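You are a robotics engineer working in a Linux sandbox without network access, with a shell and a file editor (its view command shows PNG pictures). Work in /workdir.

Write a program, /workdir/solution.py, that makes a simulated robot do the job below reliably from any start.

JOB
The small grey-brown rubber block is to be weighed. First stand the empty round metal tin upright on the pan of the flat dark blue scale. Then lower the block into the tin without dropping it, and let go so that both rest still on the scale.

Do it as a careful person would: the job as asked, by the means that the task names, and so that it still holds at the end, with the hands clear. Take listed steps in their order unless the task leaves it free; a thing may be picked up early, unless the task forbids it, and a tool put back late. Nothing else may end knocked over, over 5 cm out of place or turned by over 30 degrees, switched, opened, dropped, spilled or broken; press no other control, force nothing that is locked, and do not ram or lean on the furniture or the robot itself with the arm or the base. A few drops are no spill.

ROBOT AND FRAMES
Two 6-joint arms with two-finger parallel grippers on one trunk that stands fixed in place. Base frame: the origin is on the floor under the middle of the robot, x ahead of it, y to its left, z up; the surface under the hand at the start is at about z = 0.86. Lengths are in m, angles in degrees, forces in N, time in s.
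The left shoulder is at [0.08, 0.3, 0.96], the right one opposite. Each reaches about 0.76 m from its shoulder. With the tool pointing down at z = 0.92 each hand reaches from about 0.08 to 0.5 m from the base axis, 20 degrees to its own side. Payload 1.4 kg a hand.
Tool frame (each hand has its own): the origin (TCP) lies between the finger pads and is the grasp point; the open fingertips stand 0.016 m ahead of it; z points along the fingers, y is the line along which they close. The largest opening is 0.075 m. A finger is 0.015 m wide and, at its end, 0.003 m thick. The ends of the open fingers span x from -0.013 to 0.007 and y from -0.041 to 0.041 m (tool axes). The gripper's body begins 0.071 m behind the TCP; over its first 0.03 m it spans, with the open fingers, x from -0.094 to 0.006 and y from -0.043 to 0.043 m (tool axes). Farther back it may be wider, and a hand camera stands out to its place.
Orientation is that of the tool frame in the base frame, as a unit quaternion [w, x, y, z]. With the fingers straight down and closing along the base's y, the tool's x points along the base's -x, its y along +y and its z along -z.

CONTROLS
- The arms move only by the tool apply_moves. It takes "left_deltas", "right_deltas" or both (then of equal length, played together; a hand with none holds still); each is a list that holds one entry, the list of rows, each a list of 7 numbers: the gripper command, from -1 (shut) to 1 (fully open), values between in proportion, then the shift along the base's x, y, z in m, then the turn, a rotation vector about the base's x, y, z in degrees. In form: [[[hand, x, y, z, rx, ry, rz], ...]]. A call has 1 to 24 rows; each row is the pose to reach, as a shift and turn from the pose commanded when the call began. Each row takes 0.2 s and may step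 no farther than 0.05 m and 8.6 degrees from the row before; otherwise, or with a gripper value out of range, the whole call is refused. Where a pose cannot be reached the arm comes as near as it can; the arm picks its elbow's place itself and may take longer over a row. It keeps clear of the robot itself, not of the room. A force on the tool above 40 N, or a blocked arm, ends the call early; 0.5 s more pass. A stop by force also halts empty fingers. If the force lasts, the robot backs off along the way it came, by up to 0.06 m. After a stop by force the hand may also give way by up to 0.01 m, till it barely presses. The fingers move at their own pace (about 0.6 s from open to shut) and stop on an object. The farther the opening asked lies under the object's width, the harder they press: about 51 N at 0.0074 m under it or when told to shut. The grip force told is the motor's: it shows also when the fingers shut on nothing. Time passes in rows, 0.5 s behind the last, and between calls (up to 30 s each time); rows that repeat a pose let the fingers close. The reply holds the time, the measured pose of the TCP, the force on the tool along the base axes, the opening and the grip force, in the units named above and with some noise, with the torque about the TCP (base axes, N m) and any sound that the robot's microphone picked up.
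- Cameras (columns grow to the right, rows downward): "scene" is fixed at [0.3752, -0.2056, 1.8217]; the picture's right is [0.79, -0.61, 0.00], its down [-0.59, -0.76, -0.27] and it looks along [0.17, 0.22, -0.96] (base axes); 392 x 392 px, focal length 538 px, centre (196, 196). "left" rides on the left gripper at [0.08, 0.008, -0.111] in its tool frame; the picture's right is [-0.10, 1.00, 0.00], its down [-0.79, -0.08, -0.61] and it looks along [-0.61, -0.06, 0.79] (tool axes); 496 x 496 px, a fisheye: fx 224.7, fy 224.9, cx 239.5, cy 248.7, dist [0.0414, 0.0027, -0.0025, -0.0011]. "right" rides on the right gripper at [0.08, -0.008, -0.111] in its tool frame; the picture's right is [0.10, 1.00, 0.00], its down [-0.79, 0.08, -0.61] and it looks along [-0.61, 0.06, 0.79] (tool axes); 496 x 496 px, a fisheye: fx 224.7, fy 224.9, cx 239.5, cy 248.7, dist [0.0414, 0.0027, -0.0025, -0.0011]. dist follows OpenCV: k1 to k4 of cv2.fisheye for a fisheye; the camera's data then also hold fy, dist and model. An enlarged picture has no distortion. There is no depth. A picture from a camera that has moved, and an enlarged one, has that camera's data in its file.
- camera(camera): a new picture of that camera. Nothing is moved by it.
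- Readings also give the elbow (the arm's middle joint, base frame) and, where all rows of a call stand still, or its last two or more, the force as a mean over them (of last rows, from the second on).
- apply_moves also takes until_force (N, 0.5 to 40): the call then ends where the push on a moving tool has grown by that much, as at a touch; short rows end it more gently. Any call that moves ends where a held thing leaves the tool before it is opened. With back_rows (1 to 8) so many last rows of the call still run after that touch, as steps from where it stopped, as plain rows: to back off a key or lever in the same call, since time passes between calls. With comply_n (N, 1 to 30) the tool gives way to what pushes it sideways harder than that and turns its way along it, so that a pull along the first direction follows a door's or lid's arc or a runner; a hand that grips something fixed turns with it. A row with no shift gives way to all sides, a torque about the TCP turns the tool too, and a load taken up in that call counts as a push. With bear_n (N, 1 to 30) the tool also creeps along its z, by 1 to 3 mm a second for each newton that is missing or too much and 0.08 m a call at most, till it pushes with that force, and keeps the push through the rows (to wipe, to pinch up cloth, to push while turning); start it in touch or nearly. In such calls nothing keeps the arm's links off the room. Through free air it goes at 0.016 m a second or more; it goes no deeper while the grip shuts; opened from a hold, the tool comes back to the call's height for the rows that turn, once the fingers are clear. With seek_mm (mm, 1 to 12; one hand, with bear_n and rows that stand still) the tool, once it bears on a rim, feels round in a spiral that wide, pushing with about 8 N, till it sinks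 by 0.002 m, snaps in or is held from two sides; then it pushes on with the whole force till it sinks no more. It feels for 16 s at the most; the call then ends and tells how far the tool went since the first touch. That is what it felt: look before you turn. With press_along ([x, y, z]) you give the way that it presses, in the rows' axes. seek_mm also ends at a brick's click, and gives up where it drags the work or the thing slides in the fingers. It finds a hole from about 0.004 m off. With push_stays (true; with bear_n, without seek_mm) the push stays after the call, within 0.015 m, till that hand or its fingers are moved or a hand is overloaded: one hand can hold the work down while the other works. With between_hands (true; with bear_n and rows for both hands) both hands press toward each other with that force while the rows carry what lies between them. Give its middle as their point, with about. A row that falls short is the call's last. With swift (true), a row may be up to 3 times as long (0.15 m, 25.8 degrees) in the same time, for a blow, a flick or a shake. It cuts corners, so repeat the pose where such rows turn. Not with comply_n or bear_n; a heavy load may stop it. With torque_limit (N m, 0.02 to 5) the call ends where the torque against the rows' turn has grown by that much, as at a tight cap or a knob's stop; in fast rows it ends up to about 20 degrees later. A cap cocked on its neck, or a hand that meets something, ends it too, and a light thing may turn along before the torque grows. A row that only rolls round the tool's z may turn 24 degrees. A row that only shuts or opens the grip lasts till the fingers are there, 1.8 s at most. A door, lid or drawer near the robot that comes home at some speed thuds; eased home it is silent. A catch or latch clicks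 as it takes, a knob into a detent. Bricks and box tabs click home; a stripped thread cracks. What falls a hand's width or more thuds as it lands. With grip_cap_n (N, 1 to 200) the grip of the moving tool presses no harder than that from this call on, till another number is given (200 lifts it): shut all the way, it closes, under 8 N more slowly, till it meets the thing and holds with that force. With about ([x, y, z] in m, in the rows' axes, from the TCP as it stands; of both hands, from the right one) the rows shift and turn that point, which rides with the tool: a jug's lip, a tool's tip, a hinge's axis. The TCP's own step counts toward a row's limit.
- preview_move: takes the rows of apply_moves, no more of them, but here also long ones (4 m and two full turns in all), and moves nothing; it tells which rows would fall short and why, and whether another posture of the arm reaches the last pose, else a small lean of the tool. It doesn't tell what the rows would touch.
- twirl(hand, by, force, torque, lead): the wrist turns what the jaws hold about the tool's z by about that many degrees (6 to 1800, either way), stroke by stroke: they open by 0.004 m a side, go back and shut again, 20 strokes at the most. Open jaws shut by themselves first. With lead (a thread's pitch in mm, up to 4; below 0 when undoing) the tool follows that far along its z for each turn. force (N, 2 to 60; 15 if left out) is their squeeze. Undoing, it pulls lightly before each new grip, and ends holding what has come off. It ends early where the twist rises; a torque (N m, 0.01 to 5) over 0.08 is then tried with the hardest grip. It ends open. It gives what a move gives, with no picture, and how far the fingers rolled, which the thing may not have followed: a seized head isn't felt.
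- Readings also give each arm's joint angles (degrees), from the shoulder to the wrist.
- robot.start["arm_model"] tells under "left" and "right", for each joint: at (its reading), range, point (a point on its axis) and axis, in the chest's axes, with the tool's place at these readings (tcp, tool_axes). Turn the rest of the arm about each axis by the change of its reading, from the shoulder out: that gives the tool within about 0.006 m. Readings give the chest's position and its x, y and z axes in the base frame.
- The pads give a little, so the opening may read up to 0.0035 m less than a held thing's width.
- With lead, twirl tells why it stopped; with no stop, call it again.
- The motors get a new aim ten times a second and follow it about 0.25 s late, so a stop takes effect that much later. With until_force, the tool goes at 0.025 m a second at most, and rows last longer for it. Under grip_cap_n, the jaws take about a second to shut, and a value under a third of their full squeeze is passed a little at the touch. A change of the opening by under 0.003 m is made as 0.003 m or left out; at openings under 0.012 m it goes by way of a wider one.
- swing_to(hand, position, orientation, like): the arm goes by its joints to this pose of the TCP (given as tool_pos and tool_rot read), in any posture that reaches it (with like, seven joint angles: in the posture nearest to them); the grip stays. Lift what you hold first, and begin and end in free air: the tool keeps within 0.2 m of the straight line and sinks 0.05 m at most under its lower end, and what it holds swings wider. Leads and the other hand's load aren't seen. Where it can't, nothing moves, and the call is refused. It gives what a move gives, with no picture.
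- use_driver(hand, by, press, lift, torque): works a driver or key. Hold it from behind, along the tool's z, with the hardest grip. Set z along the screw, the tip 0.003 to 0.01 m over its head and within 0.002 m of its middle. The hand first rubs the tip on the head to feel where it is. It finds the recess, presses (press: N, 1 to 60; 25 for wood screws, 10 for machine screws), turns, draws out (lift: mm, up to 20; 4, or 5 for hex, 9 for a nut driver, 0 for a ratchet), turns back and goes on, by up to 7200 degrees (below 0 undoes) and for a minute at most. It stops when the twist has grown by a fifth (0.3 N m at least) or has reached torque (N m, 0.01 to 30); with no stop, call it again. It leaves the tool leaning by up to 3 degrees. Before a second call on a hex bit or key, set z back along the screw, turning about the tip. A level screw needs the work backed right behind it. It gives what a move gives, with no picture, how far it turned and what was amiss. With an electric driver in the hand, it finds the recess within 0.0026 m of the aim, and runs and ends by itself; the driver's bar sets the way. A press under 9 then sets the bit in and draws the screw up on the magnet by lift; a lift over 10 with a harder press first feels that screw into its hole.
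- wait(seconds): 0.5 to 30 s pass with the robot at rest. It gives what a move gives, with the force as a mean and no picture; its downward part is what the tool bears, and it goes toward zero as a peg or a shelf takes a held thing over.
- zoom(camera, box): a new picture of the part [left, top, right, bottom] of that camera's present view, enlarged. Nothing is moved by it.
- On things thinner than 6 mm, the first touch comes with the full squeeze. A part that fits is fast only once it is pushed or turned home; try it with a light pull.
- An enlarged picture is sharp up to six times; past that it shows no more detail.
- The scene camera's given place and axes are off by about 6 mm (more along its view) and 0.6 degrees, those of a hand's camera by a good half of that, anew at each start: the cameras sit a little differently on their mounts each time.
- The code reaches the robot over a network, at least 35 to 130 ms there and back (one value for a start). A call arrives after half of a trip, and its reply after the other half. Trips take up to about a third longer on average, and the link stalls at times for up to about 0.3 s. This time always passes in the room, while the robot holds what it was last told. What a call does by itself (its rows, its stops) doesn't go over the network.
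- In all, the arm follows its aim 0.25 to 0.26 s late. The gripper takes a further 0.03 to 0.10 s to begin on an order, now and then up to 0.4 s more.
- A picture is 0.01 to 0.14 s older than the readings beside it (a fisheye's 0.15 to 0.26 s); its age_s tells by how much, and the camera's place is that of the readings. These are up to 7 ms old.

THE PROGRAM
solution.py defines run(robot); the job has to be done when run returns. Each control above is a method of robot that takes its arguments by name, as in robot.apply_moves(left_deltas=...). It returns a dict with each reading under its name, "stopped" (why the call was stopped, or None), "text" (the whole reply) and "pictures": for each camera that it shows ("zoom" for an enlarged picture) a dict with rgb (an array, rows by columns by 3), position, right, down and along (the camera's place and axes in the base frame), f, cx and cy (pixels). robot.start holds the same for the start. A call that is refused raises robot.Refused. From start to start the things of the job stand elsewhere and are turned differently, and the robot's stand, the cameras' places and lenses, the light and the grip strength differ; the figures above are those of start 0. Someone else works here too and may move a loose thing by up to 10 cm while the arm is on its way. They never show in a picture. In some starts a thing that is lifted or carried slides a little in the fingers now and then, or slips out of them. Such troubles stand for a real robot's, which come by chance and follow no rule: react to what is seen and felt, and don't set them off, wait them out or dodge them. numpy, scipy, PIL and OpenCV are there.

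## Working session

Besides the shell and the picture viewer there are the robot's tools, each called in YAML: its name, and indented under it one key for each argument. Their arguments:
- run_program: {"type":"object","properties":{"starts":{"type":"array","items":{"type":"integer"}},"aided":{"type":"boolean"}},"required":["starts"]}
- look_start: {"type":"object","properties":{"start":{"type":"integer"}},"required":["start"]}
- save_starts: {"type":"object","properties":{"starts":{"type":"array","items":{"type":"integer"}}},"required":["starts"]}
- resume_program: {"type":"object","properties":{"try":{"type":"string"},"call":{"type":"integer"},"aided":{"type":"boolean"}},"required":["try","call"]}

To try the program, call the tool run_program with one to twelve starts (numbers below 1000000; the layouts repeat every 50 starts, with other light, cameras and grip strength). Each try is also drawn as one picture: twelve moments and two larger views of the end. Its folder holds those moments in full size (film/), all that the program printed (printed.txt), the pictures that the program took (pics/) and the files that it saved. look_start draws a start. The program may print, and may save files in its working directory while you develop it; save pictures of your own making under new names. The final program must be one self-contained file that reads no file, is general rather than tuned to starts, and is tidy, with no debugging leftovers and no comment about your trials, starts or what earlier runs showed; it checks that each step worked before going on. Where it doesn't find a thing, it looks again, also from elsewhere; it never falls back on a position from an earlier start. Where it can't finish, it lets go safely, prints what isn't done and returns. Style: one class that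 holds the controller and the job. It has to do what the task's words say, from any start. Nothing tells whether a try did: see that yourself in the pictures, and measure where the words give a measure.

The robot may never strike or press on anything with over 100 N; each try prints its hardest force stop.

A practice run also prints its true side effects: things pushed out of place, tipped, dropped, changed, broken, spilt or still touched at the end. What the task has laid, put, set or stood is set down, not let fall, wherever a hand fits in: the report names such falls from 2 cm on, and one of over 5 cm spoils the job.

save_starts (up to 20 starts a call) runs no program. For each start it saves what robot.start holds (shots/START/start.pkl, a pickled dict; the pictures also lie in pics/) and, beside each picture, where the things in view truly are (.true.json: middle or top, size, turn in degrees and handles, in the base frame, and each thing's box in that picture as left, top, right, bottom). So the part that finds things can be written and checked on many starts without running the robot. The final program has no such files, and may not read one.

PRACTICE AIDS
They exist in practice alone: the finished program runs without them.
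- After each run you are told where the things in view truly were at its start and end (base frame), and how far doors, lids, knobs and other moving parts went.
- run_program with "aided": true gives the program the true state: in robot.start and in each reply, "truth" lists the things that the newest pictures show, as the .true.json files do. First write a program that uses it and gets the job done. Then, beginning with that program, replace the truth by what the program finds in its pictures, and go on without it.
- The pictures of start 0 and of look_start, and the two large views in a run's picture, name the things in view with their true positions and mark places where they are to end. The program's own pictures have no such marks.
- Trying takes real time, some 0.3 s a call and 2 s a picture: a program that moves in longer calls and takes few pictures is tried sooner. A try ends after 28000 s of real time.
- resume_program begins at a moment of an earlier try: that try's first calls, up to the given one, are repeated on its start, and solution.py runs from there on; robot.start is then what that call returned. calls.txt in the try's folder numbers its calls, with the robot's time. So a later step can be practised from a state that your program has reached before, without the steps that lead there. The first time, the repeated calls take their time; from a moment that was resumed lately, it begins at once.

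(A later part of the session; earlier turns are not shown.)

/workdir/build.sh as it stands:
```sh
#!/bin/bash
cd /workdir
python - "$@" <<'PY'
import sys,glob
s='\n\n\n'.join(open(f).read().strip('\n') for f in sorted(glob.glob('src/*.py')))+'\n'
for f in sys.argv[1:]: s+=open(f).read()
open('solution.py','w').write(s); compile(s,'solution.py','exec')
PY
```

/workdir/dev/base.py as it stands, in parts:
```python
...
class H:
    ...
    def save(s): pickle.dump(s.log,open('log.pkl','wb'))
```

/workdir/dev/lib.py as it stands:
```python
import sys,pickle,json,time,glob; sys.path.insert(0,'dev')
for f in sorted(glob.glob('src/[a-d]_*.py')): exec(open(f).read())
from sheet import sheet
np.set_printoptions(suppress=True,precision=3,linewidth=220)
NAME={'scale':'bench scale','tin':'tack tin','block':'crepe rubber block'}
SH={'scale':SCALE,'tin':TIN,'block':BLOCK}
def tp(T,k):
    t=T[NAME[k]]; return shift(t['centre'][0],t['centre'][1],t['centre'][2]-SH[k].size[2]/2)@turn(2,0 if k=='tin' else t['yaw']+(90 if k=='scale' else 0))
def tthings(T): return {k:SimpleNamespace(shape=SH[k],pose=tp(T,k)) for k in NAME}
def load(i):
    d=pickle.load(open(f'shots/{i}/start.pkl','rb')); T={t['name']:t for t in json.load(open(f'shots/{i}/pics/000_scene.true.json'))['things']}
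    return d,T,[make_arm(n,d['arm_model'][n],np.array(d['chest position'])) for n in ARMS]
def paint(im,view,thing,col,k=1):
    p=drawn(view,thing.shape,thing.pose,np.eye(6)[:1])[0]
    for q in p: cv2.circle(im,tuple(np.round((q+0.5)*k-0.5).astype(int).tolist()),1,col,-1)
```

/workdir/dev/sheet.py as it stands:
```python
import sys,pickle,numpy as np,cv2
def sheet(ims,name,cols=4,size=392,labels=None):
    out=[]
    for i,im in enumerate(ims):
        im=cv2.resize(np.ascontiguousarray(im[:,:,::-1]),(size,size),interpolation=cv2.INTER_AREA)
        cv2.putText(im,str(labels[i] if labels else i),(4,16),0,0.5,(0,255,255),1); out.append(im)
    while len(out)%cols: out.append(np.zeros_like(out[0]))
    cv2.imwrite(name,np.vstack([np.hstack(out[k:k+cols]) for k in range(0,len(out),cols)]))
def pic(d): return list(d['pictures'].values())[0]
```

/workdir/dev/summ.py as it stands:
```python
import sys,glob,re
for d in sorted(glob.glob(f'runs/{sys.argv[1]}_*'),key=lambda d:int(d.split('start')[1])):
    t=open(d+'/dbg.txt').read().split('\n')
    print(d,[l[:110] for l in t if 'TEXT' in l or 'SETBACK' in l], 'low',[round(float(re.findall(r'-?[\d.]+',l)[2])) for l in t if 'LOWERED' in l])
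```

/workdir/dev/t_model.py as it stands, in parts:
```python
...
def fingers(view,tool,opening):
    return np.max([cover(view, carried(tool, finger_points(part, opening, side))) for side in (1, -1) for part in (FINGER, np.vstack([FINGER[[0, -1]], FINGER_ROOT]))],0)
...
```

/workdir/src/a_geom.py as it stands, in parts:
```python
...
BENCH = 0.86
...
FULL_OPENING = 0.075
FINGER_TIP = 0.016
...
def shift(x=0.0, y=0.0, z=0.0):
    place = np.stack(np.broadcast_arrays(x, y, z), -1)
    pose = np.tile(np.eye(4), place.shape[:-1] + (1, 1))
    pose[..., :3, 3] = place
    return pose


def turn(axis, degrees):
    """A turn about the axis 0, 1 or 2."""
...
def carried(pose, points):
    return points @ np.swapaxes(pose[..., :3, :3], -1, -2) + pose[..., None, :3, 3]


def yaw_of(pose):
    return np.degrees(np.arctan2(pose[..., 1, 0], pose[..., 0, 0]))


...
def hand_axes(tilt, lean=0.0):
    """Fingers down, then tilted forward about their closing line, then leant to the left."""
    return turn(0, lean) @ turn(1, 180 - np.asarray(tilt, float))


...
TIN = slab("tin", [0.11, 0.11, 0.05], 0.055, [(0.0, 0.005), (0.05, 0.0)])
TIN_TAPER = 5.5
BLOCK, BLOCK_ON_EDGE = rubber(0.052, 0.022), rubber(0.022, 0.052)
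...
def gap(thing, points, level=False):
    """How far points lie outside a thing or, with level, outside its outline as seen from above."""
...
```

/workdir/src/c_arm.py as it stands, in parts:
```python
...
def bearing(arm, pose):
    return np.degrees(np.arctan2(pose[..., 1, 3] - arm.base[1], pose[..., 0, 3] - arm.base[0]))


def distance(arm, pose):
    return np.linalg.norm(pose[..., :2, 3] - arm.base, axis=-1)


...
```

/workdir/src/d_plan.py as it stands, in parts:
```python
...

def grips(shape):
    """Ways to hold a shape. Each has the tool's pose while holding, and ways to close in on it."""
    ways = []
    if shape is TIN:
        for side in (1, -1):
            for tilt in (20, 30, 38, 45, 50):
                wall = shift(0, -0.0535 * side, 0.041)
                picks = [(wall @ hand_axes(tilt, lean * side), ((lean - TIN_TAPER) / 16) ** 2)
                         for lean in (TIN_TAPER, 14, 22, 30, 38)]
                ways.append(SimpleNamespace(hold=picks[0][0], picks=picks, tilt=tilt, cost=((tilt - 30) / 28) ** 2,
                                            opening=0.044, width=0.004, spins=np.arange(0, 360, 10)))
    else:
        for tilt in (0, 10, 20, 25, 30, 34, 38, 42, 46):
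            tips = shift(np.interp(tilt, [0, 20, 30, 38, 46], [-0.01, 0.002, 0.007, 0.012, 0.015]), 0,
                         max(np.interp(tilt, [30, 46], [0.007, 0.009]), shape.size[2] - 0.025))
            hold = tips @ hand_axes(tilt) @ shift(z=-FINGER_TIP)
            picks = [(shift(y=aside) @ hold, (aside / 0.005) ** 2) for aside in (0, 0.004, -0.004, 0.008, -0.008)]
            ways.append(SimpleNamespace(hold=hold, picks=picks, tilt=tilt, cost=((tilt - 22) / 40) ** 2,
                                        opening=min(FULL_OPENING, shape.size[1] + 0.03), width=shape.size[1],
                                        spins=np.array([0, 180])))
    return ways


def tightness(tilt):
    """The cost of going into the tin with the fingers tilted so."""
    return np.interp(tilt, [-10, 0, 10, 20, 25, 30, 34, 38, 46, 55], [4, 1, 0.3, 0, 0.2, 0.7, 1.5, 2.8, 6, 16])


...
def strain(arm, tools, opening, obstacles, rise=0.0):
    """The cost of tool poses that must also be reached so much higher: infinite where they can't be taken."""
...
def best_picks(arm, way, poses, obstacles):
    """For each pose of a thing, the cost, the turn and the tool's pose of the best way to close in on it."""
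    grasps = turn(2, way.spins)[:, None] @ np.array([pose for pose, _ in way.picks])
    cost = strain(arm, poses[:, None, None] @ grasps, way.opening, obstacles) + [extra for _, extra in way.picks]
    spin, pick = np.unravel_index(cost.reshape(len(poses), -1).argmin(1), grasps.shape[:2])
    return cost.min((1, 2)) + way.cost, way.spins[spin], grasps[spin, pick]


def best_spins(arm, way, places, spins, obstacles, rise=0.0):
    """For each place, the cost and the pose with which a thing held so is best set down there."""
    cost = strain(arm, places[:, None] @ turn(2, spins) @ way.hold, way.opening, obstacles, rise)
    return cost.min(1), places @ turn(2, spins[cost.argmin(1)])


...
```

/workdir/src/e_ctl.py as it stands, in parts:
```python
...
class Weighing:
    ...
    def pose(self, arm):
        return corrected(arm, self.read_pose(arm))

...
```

run_program:
  starts: [22,26,27,28,29,30,31,32,33,34,59,72]
  aided: true

```text
start 22: the program ran to its end; ended at 91 s after 63 calls; force stops 0; side effects: none; picture: runs/010_start22/film.png
truly, at the start (base frame, m): tack tin middle [0.74, -0.212, 0.885], turned -7.0 degrees; bench scale pan top [0.648, 0.014, 0.882], turned -90.0 degrees; crepe rubber block middle [0.545, -0.255, 0.871], turned -58.0 degrees; bench scale tare button middle [0.529, -0.064, 0.883], slid to -0.0 (shut 0.0, open 0.002); tissue sheet middle [0.59, -0.51, 0.86], its own corners [[0.728, -0.653, 0.86], [0.712, -0.353, 0.86], [0.452, -0.367, 0.86], [0.468, -0.667, 0.86]], 100% lying open; bench scale middle [0.63, 0.014, 0.871], turned -90.0 degrees; inspection ticket middle [0.84, -0.25, 0.86], turned -89.0 degrees; inspection ticket middle [0.84, -0.36, 0.86], turned -87.0 degrees
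truly, at the end (base frame, m): tack tin middle [0.61, -0.016, 0.907], turned 42.0 degrees; bench scale pan top [0.648, 0.014, 0.882], turned -90.0 degrees; crepe rubber block middle [0.61, -0.016, 0.897], turned 30.0 degrees; tissue sheet middle [0.59, -0.51, 0.86], its own corners [[0.728, -0.653, 0.86], [0.712, -0.353, 0.86], [0.452, -0.367, 0.86], [0.468, -0.667, 0.86]], 100% lying open
truly, parts that move: bench scale tare button slides from 0 (shut) to 2 (open) mm: -0 at the start, -0 to -0 on the way, -0 at the end; detector switch turns from 0 (shut) to 90 (open) degrees: 0 at the start, 0 to 0 on the way, 0 at the end
STEP tin right c12.0 tilt50 lean22 final True goal[ 0.622 -0.019  0.882] sl25/36
STEP block right c7.9 tilt46 lean0 final True goal[ 0.621 -0.016  0.886] sl61/18
The tin stands on the pan, with the block in it.

start 26: the program ran to its end; ended at 95 s after 61 calls; force stops 0; side effects: none; picture: runs/010_start26/film.png
truly, at the start (base frame, m): tack tin middle [0.655, -0.265, 0.885], turned -171.0 degrees; bench scale pan top [0.598, -0.05, 0.882], turned -90.0 degrees; crepe rubber block middle [0.374, -0.249, 0.871], turned -92.0 degrees; bench scale tare button middle [0.479, -0.128, 0.883], slid to -0.0 (shut 0.0, open 0.002); tissue sheet middle [0.54, -0.51, 0.86], its own corners [[0.678, -0.653, 0.86], [0.662, -0.353, 0.86], [0.402, -0.367, 0.86], [0.418, -0.667, 0.86]], 100% lying open; bench scale middle [0.58, -0.05, 0.871], turned -90.0 degrees
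truly, at the end (base frame, m): tack tin middle [0.576, -0.06, 0.907], turned -144.0 degrees; bench scale pan top [0.598, -0.05, 0.882], turned -90.0 degrees; crepe rubber block middle [0.576, -0.06, 0.897], turned -155.0 degrees; tissue sheet middle [0.54, -0.51, 0.86], its own corners [[0.678, -0.653, 0.86], [0.662, -0.353, 0.86], [0.402, -0.367, 0.86], [0.418, -0.667, 0.86]], 100% lying open; bench scale tare button middle [0.479, -0.128, 0.883], slid to -0.0 (shut 0.0, open 0.002)
truly, parts that move: bench scale tare button slides from 0 (shut) to 2 (open) mm: -0 at the start, -0 to -0 on the way, -0 at the end; detector switch turns from 0 (shut) to 90 (open) degrees: 0 at the start, 0 to 0 on the way, 0 at the end
STEP tin right c3.8 tilt38 lean6 final True goal[ 0.58  -0.063  0.882] sl32/44
STEP block right c3.0 tilt34 lean0 final True goal[ 0.584 -0.063  0.886] sl44/28
The tin stands on the pan, with the block in it.

start 27: the program ran to its end; ended at 91 s after 63 calls; force stops 0; side effects: none; picture: runs/010_start27/film.png
truly, at the start (base frame, m): tack tin middle [0.674, -0.078, 0.885], turned -173.0 degrees; bench scale pan top [0.598, 0.119, 0.882], turned -90.0 degrees; crepe rubber block middle [0.408, -0.139, 0.871], turned -26.0 degrees; tissue sheet middle [0.54, -0.41, 0.86], its own corners [[0.678, -0.553, 0.86], [0.662, -0.253, 0.86], [0.402, -0.267, 0.86], [0.418, -0.567, 0.86]], 100% lying open; bench scale middle [0.58, 0.119, 0.871], turned -90.0 degrees; bench scale tare button middle [0.479, 0.041, 0.883], slid to -0.0 (shut 0.0, open 0.002); inspection ticket middle [0.79, -0.26, 0.86], turned -87.0 degrees; inspection ticket middle [0.79, -0.37, 0.86], turned -89.0 degrees; inspection ticket middle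 [0.79, -0.15, 0.86], turned -89.0 degrees
truly, at the end (base frame, m): tack tin middle [0.571, 0.109, 0.907], turned -154.0 degrees; bench scale pan top [0.598, 0.119, 0.882], turned -90.0 degrees; crepe rubber block middle [0.571, 0.109, 0.897], turned -20.0 degrees; tissue sheet middle [0.54, -0.41, 0.86], its own corners [[0.678, -0.553, 0.86], [0.662, -0.253, 0.86], [0.402, -0.267, 0.86], [0.418, -0.567, 0.86]], 100% lying open
truly, parts that move: bench scale tare button slides from 0 (shut) to 2 (open) mm: -0 at the start, -0 to -0 on the way, -0 at the end
STEP tin right c3.5 tilt50 lean6 final True goal[0.568 0.116 0.882] sl33/22
STEP block left c1.9 tilt34 lean0 final True goal[0.57  0.116 0.886] sl29/42
The tin stands on the pan, with the block in it.

start 28: the program ran to its end; ended at 94 s after 66 calls; force stops 0; side effects: none; picture: runs/010_start28/film.png
truly, at the start (base frame, m): tack tin middle [0.682, -0.174, 0.885], turned -173.0 degrees; bench scale pan top [0.648, 0.033, 0.882], turned -90.0 degrees; crepe rubber block middle [0.443, -0.184, 0.871], turned 16.0 degrees; tissue sheet middle [0.59, -0.41, 0.86], its own corners [[0.728, -0.553, 0.86], [0.712, -0.253, 0.86], [0.452, -0.267, 0.86], [0.468, -0.567, 0.86]], 100% lying open; bench scale tare button middle [0.529, -0.045, 0.883], slid to -0.0 (shut 0.0, open 0.002); bench scale middle [0.63, 0.033, 0.871], turned -90.0 degrees; inspection ticket middle [0.84, -0.26, 0.86], turned -87.0 degrees; inspection ticket middle [0.84, -0.37, 0.86], turned -89.0 degrees
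truly, at the end (base frame, m): tack tin middle [0.616, -0.003, 0.907], turned -156.0 degrees; bench scale pan top [0.648, 0.033, 0.882], turned -90.0 degrees; crepe rubber block middle [0.615, -0.003, 0.897], turned 28.0 degrees; tissue sheet middle [0.59, -0.41, 0.86], its own corners [[0.728, -0.553, 0.86], [0.712, -0.253, 0.86], [0.452, -0.267, 0.86], [0.468, -0.567, 0.86]], 100% lying open
truly, parts that move: bench scale tare button slides from 0 (shut) to 2 (open) mm: -0 at the start, -0 to -0 on the way, -0 at the end
STEP tin right c9.6 tilt45 lean6 final True goal[ 0.621 -0.006  0.882] sl34/30
STEP block right c7.3 tilt46 lean0 final True goal[ 0.625 -0.005  0.886] sl74/17
The tin stands on the pan, with the block in it.

start 29: the program ran to its end; ended at 100 s after 65 calls; force stops 0; side effects: none; picture: runs/010_start29/film.png
truly, at the start (base frame, m): tack tin middle [0.587, -0.156, 0.885], turned -128.0 degrees; bench scale pan top [0.548, 0.167, 0.882], turned -90.0 degrees; crepe rubber block middle [0.439, -0.093, 0.871], turned -172.0 degrees; tissue sheet middle [0.49, -0.51, 0.86], its own corners [[0.628, -0.653, 0.86], [0.612, -0.353, 0.86], [0.352, -0.367, 0.86], [0.368, -0.667, 0.86]], 100% lying open; bench scale tare button middle [0.429, 0.089, 0.883], slid to -0.0 (shut 0.0, open 0.002); bench scale middle [0.53, 0.167, 0.871], turned -90.0 degrees; inspection ticket middle [0.74, -0.25, 0.86], turned -89.0 degrees; inspection ticket middle [0.74, -0.47, 0.86], turned -89.0 degrees
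truly, at the end (base frame, m): tack tin middle [0.538, 0.165, 0.907], turned -81.0 degrees; bench scale pan top [0.548, 0.167, 0.882], turned -90.0 degrees; crepe rubber block middle [0.538, 0.165, 0.897], turned 164.0 degrees; tissue sheet middle [0.49, -0.51, 0.86], its own corners [[0.628, -0.653, 0.86], [0.612, -0.353, 0.86], [0.352, -0.367, 0.86], [0.368, -0.667, 0.86]], 100% lying open; bench scale middle [0.53, 0.167, 0.871], turned -90.0 degrees; bench scale tare button middle [0.429, 0.089, 0.883], slid to -0.0 (shut 0.0, open 0.002)
truly, parts that move: bench scale tare button slides from 0 (shut) to 2 (open) mm: -0 at the start, -0 to -0 on the way, -0 at the end; detector switch turns from 0 (shut) to 90 (open) degrees: 0 at the start, 0 to 0 on the way, 0 at the end
STEP tin right c3.6 tilt50 lean6 final True goal[0.538 0.158 0.882] sl125/26
STEP block left c2.8 tilt34 lean0 final True goal[0.536 0.166 0.886] sl16/93
The tin stands on the pan, with the block in it.

start 30: the program ran to its end; ended at 142 s after 92 calls; force stops 0; side effects: none; picture: runs/010_start30/film.png
truly, at the start (base frame, m): tack tin middle [0.662, -0.035, 0.885], turned 87.0 degrees; bench scale pan top [0.548, 0.191, 0.882], turned -90.0 degrees; crepe rubber block middle [0.503, -0.005, 0.871], turned -112.0 degrees; bench scale tare button middle [0.429, 0.113, 0.883], slid to -0.0 (shut 0.0, open 0.002); tissue sheet middle [0.49, -0.51, 0.86], its own corners [[0.628, -0.653, 0.86], [0.612, -0.353, 0.86], [0.352, -0.367, 0.86], [0.368, -0.667, 0.86]], 100% lying open; bench scale middle [0.53, 0.191, 0.871], turned -90.0 degrees; inspection ticket middle [0.74, -0.25, 0.86], turned -89.0 degrees; inspection ticket middle [0.74, -0.36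, 0.86], turned -87.0 degrees; inspection ticket middle [0.74, -0.47, 0.86], turned -89.0 degrees
truly, at the end (base frame, m): tack tin middle [0.525, 0.171, 0.907], turned 105.0 degrees; bench scale pan top [0.548, 0.191, 0.882], turned -90.0 degrees; crepe rubber block middle [0.525, 0.17, 0.897], turned 165.0 degrees; tissue sheet middle [0.49, -0.51, 0.86], its own corners [[0.628, -0.653, 0.86], [0.612, -0.353, 0.86], [0.352, -0.367, 0.86], [0.368, -0.667, 0.86]], 100% lying open; bench scale middle [0.53, 0.191, 0.871], turned -90.0 degrees; bench scale tare button middle [0.429, 0.113, 0.883], slid to -0.0 (shut 0.0, open 0.002)
truly, parts that move: bench scale tare button slides from 0 (shut) to 2 (open) mm: -0 at the start, -0 to -0 on the way, -0 at the end; detector switch turns from 0 (shut) to 90 (open) degrees: 0 at the start, 0 to 0 on the way, 0 at the end
STEP tin right c5.3 tilt50 lean14 final True goal[0.522 0.156 0.882] sl28/17
STEP block right c3.0 tilt30 lean0 final False goal[ 0.44 -0.01  0.86] sl32/75
STEP block left c0.5 tilt20 lean0 final True goal[0.525 0.157 0.886] sl34/40
The tin stands on the pan, with the block in it.

start 31: the program ran to its end; ended at 110 s after 72 calls; force stops 0; side effects: none; picture: runs/010_start31/film.png
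truly, at the start (base frame, m): tack tin middle [0.592, -0.164, 0.885], turned -96.0 degrees; bench scale pan top [0.598, 0.032, 0.882], turned -90.0 degrees; crepe rubber block middle [0.415, -0.14, 0.871], turned 170.0 degrees; tissue sheet middle [0.54, -0.46, 0.86], its own corners [[0.678, -0.603, 0.86], [0.662, -0.303, 0.86], [0.402, -0.317, 0.86], [0.418, -0.617, 0.86]], 100% lying open; bench scale tare button middle [0.479, -0.046, 0.883], slid to -0.0 (shut 0.0, open 0.002); bench scale middle [0.58, 0.032, 0.871], turned -90.0 degrees; inspection ticket middle [0.79, -0.31, 0.86], turned -87.0 degrees; inspection ticket middle [0.79, -0.2, 0.86], turned -89.0 degrees; inspection ticket middle [0.79, -0.42, 0.86], turned -89.0 degrees
truly, at the end (base frame, m): tack tin middle [0.586, 0.047, 0.907], turned -75.0 degrees; bench scale pan top [0.598, 0.032, 0.882], turned -90.0 degrees; crepe rubber block middle [0.586, 0.047, 0.897], turned 155.0 degrees; tissue sheet middle [0.54, -0.46, 0.86], its own corners [[0.678, -0.603, 0.86], [0.662, -0.303, 0.86], [0.402, -0.317, 0.86], [0.418, -0.617, 0.86]], 100% lying open
truly, parts that move: bench scale tare button slides from 0 (shut) to 2 (open) mm: -0 at the start, -0 to -0 on the way, -0 at the end; detector switch turns from 0 (shut) to 90 (open) degrees: 0 at the start, 0 to 0 on the way, 0 at the end
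STEP tin right c4.6 tilt45 lean6 final True goal[0.566 0.031 0.882] sl98/31
Setback: the tin is not where it was
STEP tin right c5.3 tilt50 lean6 final True goal[0.566 0.031 0.882] sl51/42
STEP block left c3.9 tilt38 lean0 final True goal[0.568 0.033 0.886] sl19/32
The tin stands on the pan, with the block in it.

start 32: the program ran to its end; ended at 149 s after 100 calls; force stops 0; side effects: none; picture: runs/010_start32/film.png
truly, at the start (base frame, m): tack tin middle [0.646, -0.091, 0.885], turned -53.0 degrees; bench scale pan top [0.548, 0.14, 0.882], turned -90.0 degrees; crepe rubber block middle [0.504, -0.175, 0.871], turned 29.0 degrees; bench scale tare button middle [0.429, 0.062, 0.883], slid to -0.0 (shut 0.0, open 0.002); bench scale middle [0.53, 0.14, 0.871], turned -90.0 degrees; tissue sheet middle [0.49, -0.61, 0.86], its own corners [[0.628, -0.753, 0.86], [0.612, -0.453, 0.86], [0.352, -0.467, 0.86], [0.368, -0.767, 0.86]], 100% lying open; inspection ticket middle [0.74, -0.35, 0.86], turned -89.0 degrees; inspection ticket middle [0.74, -0.46, 0.86], turned -87.0 degrees; detector switch middle [0.433, 0.69, 0.925], turned to 0.0 degrees (shut 0.0, open 90.0); inspection ticket middle [0.74, -0.57, 0.86], turned -89.0 degrees
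truly, at the end (base frame, m): tack tin middle [0.542, 0.145, 0.907], turned -13.0 degrees; bench scale pan top [0.548, 0.14, 0.882], turned -90.0 degrees; crepe rubber block middle [0.542, 0.145, 0.897], turned -15.0 degrees; tissue sheet middle [0.49, -0.61, 0.86], its own corners [[0.628, -0.753, 0.86], [0.612, -0.453, 0.86], [0.352, -0.467, 0.86], [0.368, -0.767, 0.86]], 100% lying open
truly, parts that move: bench scale tare button slides from 0 (shut) to 2 (open) mm: -0 at the start, -0 to -0 on the way, -0 at the end; detector switch turns from 0 (shut) to 90 (open) degrees: 0 at the start, 0 to 0 on the way, 0 at the end
STEP tin right c3.9 tilt50 lean6 final True goal[0.535 0.148 0.882] sl56/28
STEP block right c3.2 tilt20 lean0 final False goal[ 0.44 -0.05  0.86] sl82/68
STEP block left c0.7 tilt25 lean0 final True goal[0.537 0.155 0.886] sl25/38
Setback: the block is not where it was
STEP block left c1.7 tilt30 lean0 final True goal[0.537 0.155 0.886] sl98/58
The tin stands on the pan, with the block in it.

start 33: the program ran to its end; ended at 92 s after 60 calls; force stops 0; side effects: none; picture: runs/010_start33/film.png
truly, at the start (base frame, m): tack tin middle [0.556, -0.212, 0.885], turned 12.0 degrees; bench scale pan top [0.548, -0.011, 0.882], turned -90.0 degrees; crepe rubber block middle [0.332, -0.228, 0.871], turned 74.0 degrees; tissue sheet middle [0.49, -0.46, 0.86], its own corners [[0.628, -0.603, 0.86], [0.612, -0.303, 0.86], [0.352, -0.317, 0.86], [0.368, -0.617, 0.86]], 100% lying open; bench scale tare button middle [0.429, -0.089, 0.883], slid to -0.0 (shut 0.0, open 0.002); bench scale middle [0.53, -0.011, 0.871], turned -90.0 degrees; inspection ticket middle [0.74, -0.31, 0.86], turned -87.0 degrees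; inspection ticket middle [0.74, -0.2, 0.86], turned -89.0 degrees; inspection ticket middle [0.74, -0.42, 0.86], turned -89.0 degrees
truly, at the end (base frame, m): tack tin middle [0.534, -0.019, 0.907], turned 27.0 degrees; bench scale pan top [0.548, -0.011, 0.882], turned -90.0 degrees; crepe rubber block middle [0.534, -0.019, 0.897], turned 29.0 degrees; tissue sheet middle [0.49, -0.46, 0.86], its own corners [[0.628, -0.603, 0.86], [0.612, -0.303, 0.86], [0.352, -0.317, 0.86], [0.368, -0.617, 0.86]], 100% lying open; bench scale tare button middle [0.429, -0.089, 0.883], slid to -0.0 (shut 0.0, open 0.002)
truly, parts that move: bench scale tare button slides from 0 (shut) to 2 (open) mm: -0 at the start, -0 to -0 on the way, -0 at the end; detector switch turns from 0 (shut) to 90 (open) degrees: 0 at the start, 0 to 0 on the way, 0 at the end
STEP tin right c2.2 tilt30 lean6 final True goal[ 0.53  -0.015  0.882] sl80/32
STEP block right c1.9 tilt30 lean0 final True goal[ 0.534 -0.013  0.886] sl88/27
The tin stands on the pan, with the block in it.

start 34: the program ran to its end; ended at 104 s after 67 calls; force stops 0; side effects: none; picture: runs/010_start34/film.png
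truly, at the start (base frame, m): tack tin middle [0.638, -0.076, 0.885], turned 138.0 degrees; bench scale pan top [0.598, 0.206, 0.882], turned -90.0 degrees; crepe rubber block middle [0.568, 0.043, 0.871], turned -178.0 degrees; tissue sheet middle [0.54, -0.41, 0.86], its own corners [[0.678, -0.553, 0.86], [0.662, -0.253, 0.86], [0.402, -0.267, 0.86], [0.418, -0.567, 0.86]], 100% lying open; bench scale tare button middle [0.479, 0.128, 0.883], slid to -0.0 (shut 0.0, open 0.002); bench scale middle [0.58, 0.206, 0.871], turned -90.0 degrees; inspection ticket middle [0.79, -0.26, 0.86], turned -87.0 degrees; inspection ticket middle [0.79, -0.37, 0.86], turned -89.0 degrees; inspection ticket middle [0.79, -0.15, 0.86], turned -89.0 degrees
truly, at the end (base frame, m): tack tin middle [0.588, 0.207, 0.907], turned 126.0 degrees; bench scale pan top [0.598, 0.206, 0.882], turned -90.0 degrees; crepe rubber block middle [0.588, 0.207, 0.897], turned 170.0 degrees; tissue sheet middle [0.54, -0.41, 0.86], its own corners [[0.678, -0.553, 0.86], [0.662, -0.253, 0.86], [0.402, -0.267, 0.86], [0.418, -0.567, 0.86]], 100% lying open; bench scale tare button middle [0.479, 0.128, 0.883], slid to -0.0 (shut 0.0, open 0.002); bench scale middle [0.58, 0.206, 0.871], turned -90.0 degrees
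truly, parts that move: bench scale tare button slides from 0 (shut) to 2 (open) mm: -0 at the start, -0 to -0 on the way, -0 at the end
STEP tin left c7.6 tilt50 lean22 final True goal[0.596 0.202 0.882] sl17/113
STEP block left c5.2 tilt34 lean0 final True goal[0.599 0.2   0.886] sl9/42
The tin stands on the pan, with the block in it.

start 59: the program ran to its end; ended at 123 s after 84 calls; force stops 0; side effects: none; picture: runs/010_start59/film.png
truly, at the start (base frame, m): tack tin middle [0.716, -0.195, 0.885], turned 30.0 degrees; bench scale pan top [0.694, 0.1, 0.882], turned -90.0 degrees; crepe rubber block middle [0.494, -0.113, 0.871], turned 167.0 degrees; tissue sheet middle [0.59, -0.46, 0.86], its own corners [[0.728, -0.603, 0.86], [0.712, -0.303, 0.86], [0.452, -0.317, 0.86], [0.468, -0.617, 0.86]], 100% lying open; bench scale tare button middle [0.575, 0.022, 0.883], slid to -0.0 (shut 0.0, open 0.002); bench scale middle [0.676, 0.1, 0.871], turned -90.0 degrees; inspection ticket middle [0.84, -0.31, 0.86], turned -87.0 degrees
truly, at the end (base frame, m): tack tin middle [0.662, 0.113, 0.907], turned 103.0 degrees; bench scale pan top [0.694, 0.1, 0.882], turned -90.0 degrees; crepe rubber block middle [0.662, 0.112, 0.897], turned 164.0 degrees; tissue sheet middle [0.59, -0.46, 0.86], its own corners [[0.728, -0.603, 0.86], [0.712, -0.303, 0.86], [0.452, -0.317, 0.86], [0.468, -0.617, 0.86]], 100% lying open
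truly, parts that move: bench scale tare button slides from 0 (shut) to 2 (open) mm: -0 at the start, -0 to -0 on the way, -0 at the end
STEP tin right c13.5 tilt50 lean14 final False goal[ 0.62 -0.11  0.86] sl26/80
STEP tin left c10.5 tilt50 lean22 final True goal[0.66  0.108 0.882] sl25/35
STEP block left c7.5 tilt46 lean0 final True goal[0.665 0.109 0.886] sl37/16
The tin stands on the pan, with the block in it.

start 72: the program ran to its end; ended at 150 s after 98 calls; force stops 0; side effects: none; picture: runs/010_start72/film.png
truly, at the start (base frame, m): tack tin middle [0.74, -0.212, 0.885], turned -7.0 degrees; bench scale pan top [0.648, 0.014, 0.882], turned -90.0 degrees; crepe rubber block middle [0.545, -0.255, 0.871], turned -58.0 degrees; bench scale tare button middle [0.529, -0.064, 0.883], slid to -0.0 (shut 0.0, open 0.002); tissue sheet middle [0.59, -0.51, 0.86], its own corners [[0.728, -0.653, 0.86], [0.712, -0.353, 0.86], [0.452, -0.367, 0.86], [0.468, -0.667, 0.86]], 100% lying open; bench scale middle [0.63, 0.014, 0.871], turned -90.0 degrees; inspection ticket middle [0.84, -0.25, 0.86], turned -89.0 degrees; inspection ticket middle [0.84, -0.36, 0.86], turned -87.0 degrees
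truly, at the end (base frame, m): tack tin middle [0.618, 0.037, 0.907], turned 65.0 degrees; bench scale pan top [0.648, 0.014, 0.882], turned -90.0 degrees; crepe rubber block middle [0.632, -0.254, 0.871], turned -55.0 degrees; tissue sheet middle [0.59, -0.51, 0.86], its own corners [[0.728, -0.653, 0.86], [0.712, -0.353, 0.86], [0.452, -0.367, 0.86], [0.468, -0.667, 0.86]], 100% lying open
truly, parts that move: bench scale tare button slides from 0 (shut) to 2 (open) mm: -0 at the start, -0 to -0 on the way, -0 at the end; detector switch turns from 0 (shut) to 90 (open) degrees: 0 at the start, 0 to 0 on the way, 0 at the end
STEP tin right c12.6 tilt50 lean22 final True goal[ 0.616 -0.017  0.882] sl18/35
STEP block right c8.2 tilt46 lean0 final True goal[ 0.616 -0.015  0.886] sl52/14
Setback: the block is not where it was
STEP tin left c24.1 tilt50 lean6 final True goal[0.615 0.039 0.882] sl25/35
STEP tin left c23.9 tilt45 lean6 final True goal[0.615 0.039 0.882] sl30/31
Setback: no way is found to move the block
Setback: no way is found to move the block
Setback: no way is found to move the block
Not done: the block was not seen to rest in the tin.
```

```bash
cd /workdir && cat > dev/t_map.py <<'E'
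exec(open('dev/lib.py').read())
d,T,arms=load(22); arm=arms[1]
print(arm.base,arm.limits,arm.upper,arm.fore,arm.neck,arm.wrist)
D=np.arange(0.44,0.70,0.02); A=np.arange(0,91,10)
print('    ',A)
for dist in D:
    P=shift(arm.base[0]+dist,arm.base[1],BENCH)@turn(2,A)
    C=np.array([best_picks(arm,w,P,[])[0] for w in grips(BLOCK)])
    print('%.2f'%dist,' '.join('%4.1f/%-2d'%(c,grips(BLOCK)[k].tilt) if np.isfinite(c) else '   -   ' for c,k in zip(C.min(0),C.argmin(0))))
E
python dev/t_map.py; python dev/summ.py 010; grep SURVEY runs/010_start72/dbg.txt | cut -c1-250
```

```text
[ 0.06 -0.3 ] [[-148.  173.]
 [ -88.  118.]
 [   0.    0.]
 [   2.  175.]
 [ -88.   88.]
 [   2.  178.]
 [-118.  118.]] 0.26399185593498903 0.2522120338128219 0.07398697122927902 [-0.044 -0.    -0.166]
     [ 0 10 20 30 40 50 60 70 80 90]
0.44  0.0/20  0.0/20  0.1/20  0.1/20  0.3/20  0.4/20  0.6/20  0.8/25  1.0/25  1.3/20
0.46  0.0/20  0.0/20  0.1/20  0.1/20  0.3/20  0.4/20  0.6/20  0.8/25  1.0/25  1.5/10
0.48  0.0/20  0.0/20  0.1/20  0.1/20  0.3/20  0.4/20  0.6/20  0.8/20  1.1/30  2.4/10
0.50  0.0/20  0.0/20  0.1/20  0.1/20  0.3/20  0.4/25  0.6/25  0.9/34  2.1/42    -   
0.52  0.0/25  0.0/25  0.1/25  0.1/25  0.3/25  0.4/30  0.7/34  1.3/46  6.1/46    -   
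0.54  0.0/30  0.1/30  0.1/30  0.2/30  0.3/34  0.5/38  1.0/46  3.0/46    -       -   
0.56  0.1/34  0.1/34  0.2/34  0.3/34  0.4/38  0.7/42  1.9/46    -       -       -   
0.58  0.2/38  0.2/38  0.2/38  0.4/42  0.7/46  1.3/46    -       -       -       -   
0.60  0.2/42  0.3/42  0.3/42  0.5/46  1.2/46  5.2/46    -       -       -       -   
0.62  0.4/46  0.4/46  0.6/46  1.5/46  5.2/46    -       -       -       -       -   
0.64  1.3/46  1.6/46  2.5/46    -       -       -       -       -       -       -   
0.66    -       -       -       -       -       -       -       -       -       -   
0.68    -       -       -       -       -       -       -       -       -       -   
runs/010_start22 [] low [-1, 2, 0, -1]
runs/010_start26 [] low [0, 4, -1, 0]
runs/010_start27 [] low [-1, 3, -3, 3]
runs/010_start28 [] low [1, 3, -1, -1]
runs/010_start29 [] low [-3, 3, 0, -3]
runs/010_start30 [] low [1, 2, 1, 0, 5, -2]
runs/010_start31 ['SETBACK the tin is not where it was'] low [0, 1, -2, 0]
runs/010_start32 ['SETBACK the block is not where it was'] low [1, 2, 0, -2, 0, -2]
runs/010_start33 [] low [-1, 3, 1, 1]
runs/010_start34 [] low [-3, 0, -2, 1]
runs/010_start59 [] low [2, 7, 0, 2, 1, 0]
runs/010_start72 ['SETBACK the block is not where it was', 'SETBACK no way is found to move the block', 'SETBACK no way is found to move the block', 'SETBACK no way is found to move the block'] low [-2, 0, -2, 1, 1, -1]
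SURVEY {'scale': ([0.632, 0.017, 0.871], 1, 0, 0.61, 0.022), 'tin': ([0.745, -0.207, 0.885], 0, 0, 0.73, 0.05), 'block': ([0.552, -0.252, 0.871], -58, 0, 0.58, 0.022)} {'tin': 1, 'block': 16}
SURVEY {'scale': ([0.632, 0.017, 0.871], 1, 0, 0.61, 0.022), 'tin': ([0.616, -0.015, 0.907], 0, 0, 0.73, 0.05), 'block': ([0.552, -0.252, 0.871], -58, 0, 0.57, 0.022)} {'tin': 1, 'block': 18}
SURVEY {'scale': ([0.632, 0.017, 0.871], 1, 0, 0.61, 0.022), 'tin': ([0.616, -0.015, 0.907], 0, 0, 0.73, 0.05), 'block': ([0.638, -0.249, 0.871], -54, 0, 0.61, 0.022)} {'tin': 0, 'block': 18}
SURVEY {'scale': ([0.632, 0.017, 0.871], 1, 0, 0.61, 0.022), 'tin': ([0.616, 0.038, 0.907], 0, 0, 0.74, 0.05), 'block': ([0.638, -0.249, 0.871], -54, 0, 0.61, 0.022)} {'tin': 0, 'block': 18}
SURVEY {'scale': ([0.632, 0.017, 0.871], 1, 0, 0.61, 0.022), 'tin': ([0.619, 0.04, 0.907], 0, 0, 0.73, 0.05), 'block': ([0.638, -0.249, 0.871], -54, 0, 0.61, 0.022)} {'tin': 0, 'block': 18}
SURVEY {'scale': ([0.632, 0.017, 0.871], 1, 0, 0.61, 0.022), 'tin': ([0.619, 0.04, 0.907], 0, 0, 0.73, 0.05), 'block': ([0.638, -0.249, 0.871], -54, 0, 0.61, 0.022)} {'tin': 0, 'block': 18}
SURVEY {'scale': ([0.632, 0.017, 0.871], 1, 0, 0.61, 0.022), 'tin': ([0.618, 0.039, 0.907], 0, 0, 0.73, 0.05), 'block': ([0.638, -0.25, 0.871], -54, 0, 0.62, 0.022)} {'tin': 0, 'block': 18}
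```

```bash
cd /workdir && cat > dev/t_mc.py <<'E'
exec(open('dev/lib.py').read())
from multiprocessing import Pool
def one(i):
    d,T,arms=load(i); things=tthings(T); rng=np.random.default_rng(i); out=[]
    sc=things['scale']; front=things['scale'].pose[0,3]-0.135
    for name in('tin','block'):
        th=things[name]; n=0
        while n<30:
            a=rng.uniform(0,6.283); r=rng.uniform(0.05,0.1)
            P=shift(r*np.cos(a),r*np.sin(a))@th.pose@turn(2,rng.uniform(-10,10))
            S=carried(P,th.shape.surface)
            obs=[sc]+([things['block']] if name=='tin' else [])
            if min(gap(o,S,True).min() for o in obs)<0.01 or P[0,3]<min(front,th.pose[0,3])-0.01: continue
            n+=1
            c=min(best_picks(arm,w,P[None],obs)[0][0] for arm in arms for w in grips(th.shape))
            arm=min(arms,key=lambda a:distance(a,P))
            out.append((name=='tin',i,distance(arm,P),abs((yaw_of(P)-bearing(arm,P)+90)%180-90),gap(sc,S,True).min(),c))
    return out
R=np.array(sum(Pool(2).map(one,range(35)),[])); np.save('/tmp/mc.npy',R)
for k,name in((1,'tin'),(0,'block')):
    Q=R[R[:,0]==k]; print(name,'fail',np.mean(~np.isfinite(Q[:,5])))
    for lo in np.arange(0.3,0.82,0.02):
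        m=(Q[:,2]>=lo)&(Q[:,2]<lo+0.02)
        if m.any(): print('  d %.2f n %d fail %d'%(lo,m.sum(),(~np.isfinite(Q[m,5])).sum()), (Q[m&~np.isfinite(Q[:,5])][:8,3:5]*[1,1000]).round().astype(int).tolist() if k==0 else '')
E
python dev/t_mc.py
```

```text
tin fail 0.025714285714285714
  d 0.30 n 2 fail 0 
  d 0.32 n 5 fail 0 
  d 0.34 n 5 fail 0 
  d 0.36 n 3 fail 0 
  d 0.38 n 2 fail 0 
  d 0.40 n 8 fail 0 
  d 0.42 n 6 fail 0 
  d 0.44 n 11 fail 0 
  d 0.46 n 28 fail 0 
  d 0.48 n 40 fail 0 
  d 0.50 n 33 fail 0 
  d 0.52 n 50 fail 0 
  d 0.54 n 55 fail 0 
  d 0.56 n 83 fail 0 
  d 0.58 n 91 fail 0 
  d 0.60 n 110 fail 0 
  d 0.62 n 99 fail 0 
  d 0.64 n 94 fail 0 
  d 0.66 n 79 fail 0 
  d 0.68 n 90 fail 0 
  d 0.70 n 76 fail 0 
  d 0.72 n 35 fail 0 
  d 0.74 n 29 fail 11 
  d 0.76 n 11 fail 11 
  d 0.78 n 4 fail 4 
  d 0.80 n 1 fail 1 
block fail 0.029523809523809525
  d 0.30 n 17 fail 0 []
  d 0.32 n 35 fail 0 []
  d 0.34 n 42 fail 0 []
  d 0.36 n 65 fail 0 []
  d 0.38 n 100 fail 0 []
  d 0.40 n 91 fail 0 []
  d 0.42 n 113 fail 0 []
  d 0.44 n 117 fail 0 []
  d 0.46 n 125 fail 0 []
  d 0.48 n 99 fail 0 []
  d 0.50 n 67 fail 2 [[87, 77], [85, 84]]
  d 0.52 n 56 fail 6 [[89, 44], [82, 78], [90, 87], [89, 63], [81, 18], [80, 134]]
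  d 0.54 n 49 fail 9 [[74, 30], [78, 38], [87, 37], [77, 35], [80, 21], [74, 55], [78, 42], [74, 83]]
  d 0.56 n 33 fail 7 [[89, 50], [81, 29], [78, 38], [84, 96], [68, 78], [66, 26], [76, 66]]
  d 0.58 n 15 fail 1 [[74, 82]]
  d 0.60 n 3 fail 0 []
  d 0.62 n 7 fail 1 [[35, 39]]
  d 0.64 n 4 fail 4 [[21, 66], [22, 53], [29, 81], [22, 55]]
  d 0.66 n 1 fail 1 [[29, 58]]
```

```bash
cd /workdir && python - <<'E'
p='src/d_plan.py'; s=open(p).read()
old=s[s.index('def grips(shape):'):s.index('def tightness(')]
s=s.replace(old,'''def tin_grip(side, tilt):
    """The tin's side wall between the fingers. A hand that leans outward reaches farther; the tin gives way to it."""
    wall, spins = shift(0, -0.0535 * side, 0.041), np.arange(0, 360, 10)
    picks = [(spin, wall @ hand_axes(tilt, lean * side), ((lean - TIN_TAPER) / 16) ** 2)
             for spin in spins for lean in (TIN_TAPER, 14, 22, 30, 38)]
    return SimpleNamespace(hold=picks[0][1], picks=picks, spins=spins, tilt=tilt, cost=((tilt - 30) / 28) ** 2,
                           opening=0.044, width=0.004)


def block_grip(shape, tilt):
    """The block's long sides between the fingers. They may close in off its middle, or askew, and it gives way."""
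    tips = shift(np.interp(tilt, [0, 20, 30, 38, 46], [-0.01, 0.002, 0.007, 0.012, 0.015]), 0,
                 max(np.interp(tilt, [30, 46], [0.007, 0.009]), shape.size[2] - 0.025))
    hold, spins = tips @ hand_axes(tilt) @ shift(z=-FINGER_TIP), np.array([0, 180])
    picks = [(spin, shift(y=aside) @ hold, (aside / 0.005) ** 2)
             for spin in spins for aside in (0, 0.004, -0.004, 0.008, -0.008)]
    picks += [(spin + skew, shift(-0.0001 * tilt) @ hold, 1 + (skew / 12) ** 2)
              for spin in spins for skew in (12, -12, 23, -23)]
    return SimpleNamespace(hold=hold, picks=picks, spins=spins, tilt=tilt, cost=((tilt - 22) / 40) ** 2,
                           opening=min(FULL_OPENING, shape.size[1] + 0.03), width=shape.size[1])


def grips(shape):
    """Ways to hold a shape. Each has the tool's pose while holding, and picks: turn, tool's pose and cost."""
    if shape is TIN:
        return [tin_grip(side, tilt) for side in (1, -1) for tilt in (20, 30, 38, 45, 50)]
    return [block_grip(shape, tilt) for tilt in (0, 10, 20, 25, 30, 34, 38, 42, 46)]


''')
old=s[s.index('    grasps = turn(2, way.spins)'):s.index('def best_spins(')]
s=s.replace(old,'''    spins, tools, extra = map(np.array, zip(*way.picks))
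    grasps = turn(2, spins) @ tools
    cost = strain(arm, poses[:, None] @ grasps, way.opening, obstacles) + extra
    return cost.min(1) + way.cost, spins[cost.argmin(1)], grasps[cost.argmin(1)]


''')
open(p,'w').write(s)
E
python dev/t_map.py; python dev/t_mc.py | grep -v "fail 0"; python dev/t_plan.py; ./build.sh dev/debug.py; grep -n "" runs/010_start72/calls.txt | sed -n 30,42p; grep -n -B3 -A6 "SETBACK the block" runs/010_start72/dbg.txt | cut -c1-150
```

```text
[ 0.06 -0.3 ] [[-148.  173.]
 [ -88.  118.]
 [   0.    0.]
 [   2.  175.]
 [ -88.   88.]
 [   2.  178.]
 [-118.  118.]] 0.26399185593498903 0.2522120338128219 0.07398697122927902 [-0.044 -0.    -0.166]
     [ 0 10 20 30 40 50 60 70 80 90]
0.44  0.0/20  0.0/20  0.1/20  0.1/20  0.3/20  0.4/20  0.6/20  0.8/25  1.0/25  1.3/20
0.46  0.0/20  0.0/20  0.1/20  0.1/20  0.3/20  0.4/20  0.6/20  0.8/25  1.0/25  1.5/10
0.48  0.0/20  0.0/20  0.1/20  0.1/20  0.3/20  0.4/20  0.6/20  0.8/20  1.1/30  2.4/10
0.50  0.0/20  0.0/20  0.1/20  0.1/20  0.3/20  0.4/25  0.6/25  0.9/34  2.1/42  3.6/42
0.52  0.0/25  0.0/25  0.1/25  0.1/25  0.3/25  0.4/30  0.7/34  1.3/46  3.1/42  5.7/42
0.54  0.0/30  0.1/30  0.1/30  0.2/30  0.3/34  0.5/38  1.0/46  2.8/42  4.2/46  6.6/46
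0.56  0.1/34  0.1/34  0.2/34  0.3/34  0.4/38  0.7/42  1.9/46  3.3/46  5.8/46    -   
0.58  0.2/38  0.2/38  0.2/38  0.4/42  0.7/46  1.3/46  2.9/46  5.5/46    -       -   
0.60  0.2/42  0.3/42  0.3/42  0.5/46  1.2/46  2.8/46  4.7/46  7.1/46    -       -   
0.62  0.4/46  0.4/46  0.6/46  1.5/46  2.9/46  4.6/46  7.0/46    -       -       -   
0.64  1.3/46  1.6/46  2.5/46  3.7/46  6.3/46    -       -       -       -       -   
0.66    -       -       -       -       -       -       -       -       -       -   
0.68    -       -       -       -       -       -       -       -       -       -   
  d 0.74 n 29 fail 11 
  d 0.76 n 11 fail 11 
  d 0.78 n 4 fail 4 
  d 0.80 n 1 fail 1 
  d 0.56 n 33 fail 1 [[89, 50]]
  d 0.64 n 4 fail 1 [[22, 55]]
  d 0.66 n 1 fail 1 [[29, 58]]
 0 | tR c7.6 t50 s59/26 off[-17.   0.] | bL c6.8 t38 s7/42 1.0s
 1 | tR c1.8 t50 s107/29 off[-9.  0.] | bL c1.1 t25 s26/62 1.0s
 2 | tR c1.3 t50 s31/25 off[-9.  0.] | bL c0.6 t25 s35/57 1.4s
 3 | tR c5.5 t45 s29/66 off[-34. -34.] | bR c3.0 t34 s87/21 0.8s
 4 | tR c2.4 t30 s33/35 off[-26. -11.] | bR c1.6 t30 s92/33 1.1s
 5 | tR c4.5 t50 s34/33 off[0. 0.] | bR c3.9 t20 s85/57 via[ 0.46 -0.09] | bL c1.1 t30 s24/43 1.5s
 6 | tL c0.7 t38 s24/108 off[0. 0.] | bL c0.5 t25 s41/57 1.1s
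 7 | tR c3.9 t50 l22 s17/31 off[-9.  0.] | bL c1.6 t30 s16/62 1.5s
 8 | tL c3.8 t50 s31/120 off[-9.  0.] | bL c3.2 t30 s9/43 1.2s
 9 | tR c14.0 t50 l14 s31/61 via[ 0.62 -0.09] | tL c10.9 t50 l14 s15/32 off[-34.  22.] | bL c7.4 t46 s31/18 1.1s
10 | tR c5.8 t50 l22 s24/22 off[-26. -22.] | bR c2.8 t20 s87/52 via[ 0.44 -0.01] | bL c0.5 t20 s40/46 2.3s
11 | tR c4.4 t50 l14 s26/81 via[0.54 0.03] | tL c1.4 t30 s34/30 off[-9.  0.] | bL c1.3 t30 s90/40 2.2s
12 | tL c2.5 t50 l14 s16/139 off[0. 0.] | bL c1.1 t20 s53/40 1.8s
13 | tL c2.4 t50 l14 s25/142 off[-9.  0.] | bL c1.3 t20 s37/45 1.1s
14 | tL c3.2 t45 s34/145 off[0. 0.] | bR c2.9 t20 s101/75 via[ 0.4  -0.07] | bL c0.4 t20 s32/69 1.2s
15 | tL c3.5 t45 s34/114 off[-9. 11.] | bR c3.0 t20 s84/74 via[ 0.44 -0.05] | bL c0.8 t25 s28/37 0.9s
16 | tR c2.8 t50 s67/29 off[-9.  0.] | bL c2.2 t30 s21/63 0.9s
17 | tR c7.8 t50 l22 s8/145 via[ 0.5  -0.03] | tL c2.5 t30 s30/27 off[0. 0.] | bL c2.4 t34 s19/39 2.0s
18 | tR c7.2 t50 s105/20 off[-26. -22.] | bR c5.4 t38 s78/33 via[ 0.52 -0.05] | bL c2.0 t34 s23/44 0.9s
19 | tR c1.6 t30 s119/30 off[-17. -11.] | bR c1.1 t30 s121/34 1.0s
20 | tR c3.4 t30 s107/29 off[-34. -11.] | bR c2.0 t34 s82/30 0.7s
21 | tR c6.4 t50 s28/19 off[-34. -22.] | bR c4.1 t30 s40/32 via[ 0.5  -0.05] | bL c1.2 t30 s22/39 0.9s
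22 | tR c11.5 t50 l22 s28/37 off[-34. -22.] | bR c7.9 t46 s63/18 0.8s
23 | tR c5.1 t45 s32/27 off[ -9. -11.] | bR c4.5 t25 s32/66 via[ 0.46 -0.09] | bL c1.1 t30 s24/39 1.1s
24 | tL c5.1 t50 l22 s26/88 off[-26.   0.] | bL c2.4 t34 s62/29 0.9s
25 | tL c6.3 t50 l22 s15/114 off[-17.   0.] | bR c3.6 t30 s78/39 via[ 0.5  -0.03] | bL c1.1 t30 s28/36 1.1s
26 | tR c4.1 t38 s29/40 off[-26. -11.] | bR c3.1 t34 s49/27 0.9s
27 | tR c3.4 t50 s28/25 off[-34. -11.] | bL c1.6 t30 s17/35 1.2s
28 | tR c10.4 t50 s39/22 off[-34.  11.] | bR c8.2 t20 s95/76 via[ 0.46 -0.13] | bL c5.9 t42 s27/17 1.0s
29 | tR c4.1 t50 s116/26 off[-26. -11.] | bR c2.9 t20 s85/64 via[ 0.44 -0.03] | bL c0.5 t20 s27/45 1.2s
30 | tR c5.1 t50 s24/18 off[-26. -22.] | bR c3.0 t30 s36/70 via[ 0.46 -0.01] | bL c0.5 t20 s26/48 2.1s
31 | tR c4.6 t45 s92/31 off[-26.  11.] | bL c3.6 t38 s22/35 0.8s
32 | tR c3.8 t50 s38/29 off[ -9. -11.] | bR c3.1 t20 s75/74 via[ 0.44 -0.05] | bL c0.8 t25 s28/42 1.4s
33 | tR c2.3 t30 s76/36 off[-26. -11.] | bR c1.6 t30 s88/35 0.7s
34 | tL c6.6 t50 l22 s22/113 off[0. 0.] | bL c4.7 t34 s17/44 1.2s
30:30 46.9 s apply_moves
31:31 48.2 s apply_moves
32:32 50.4 s apply_moves
33:33 54.5 s apply_moves
34:34 54.6 s camera
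35:35 59.1 s apply_moves
36:36 59.2 s camera
37:37 61.0 s apply_moves
38:38 62.3 s apply_moves
39:39 63.5 s apply_moves
40:40 64.8 s apply_moves
41:41 64.9 s camera
42:42 66.3 s apply_moves
56-  [40 65s] send3 r w0.075 F[2.0, 0.9, -0.3] tcp[ 0.552 -0.262  0.909] lag[-0.9  2.6 -7.6] sl51 tin[0.615, -0.017, 0.907]t0f0.882 block[0.632, -0.25
57-     fit 11 block m0.02 sh1.00 su0.6 [ 2.  -1.   2.  -0.  -0.1 -0.2]
58-     fit 11 block m0.09 sh0.92 su2.8 [-18.6  -9.   -2.2   0.2  -0.2  -4.3]
59:SETBACK the block is not where it was
60-  [42 66s] send2 r w0.075 F[0.6, 0.3, -0.1] tcp[ 0.552 -0.262  0.909] lag[-0.9  2.5 -7.5] sl51 tin[0.615, -0.017, 0.907]t0f0.882 block[0.632, -0.25
61-  [43 69s] send8 r w0.075 F[-2.3, -1.0, -3.2] tcp[ 0.549 -0.26   0.985] lag[-1.2 -0.8 -7. ] sl17 tin[0.615, -0.017, 0.907]t0f0.882 block[0.632, -0.
62-  [44 72s] send12 r w0.075 F[3.5, -0.4, 1.3] tcp[ 0.278 -0.483  1.029] lag[ 3.5 -2.8 -1.2] sl34 tin[0.615, -0.017, 0.907]t0f0.882 block[0.632, -0.2
63-SURVEY {'scale': ([0.632, 0.017, 0.871], 1, 0, 0.61, 0.022), 'tin': ([0.616, -0.015, 0.907], 0, 0, 0.73, 0.05), 'block': ([0.638, -0.249, 0.871], -
64-STEP tin left c24.1 tilt50 lean6 final True goal[0.615 0.039 0.882] sl25/35
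65-  [46 78s] send19 l w0.044 F[1.5, -0.8, 3.0] tcp[ 0.559 -0.029  0.985] lag[2.1 1.9 7.9] sl27 tin[0.615, -0.017, 0.907]t0f0.882 block[0.632, -0.254,
```

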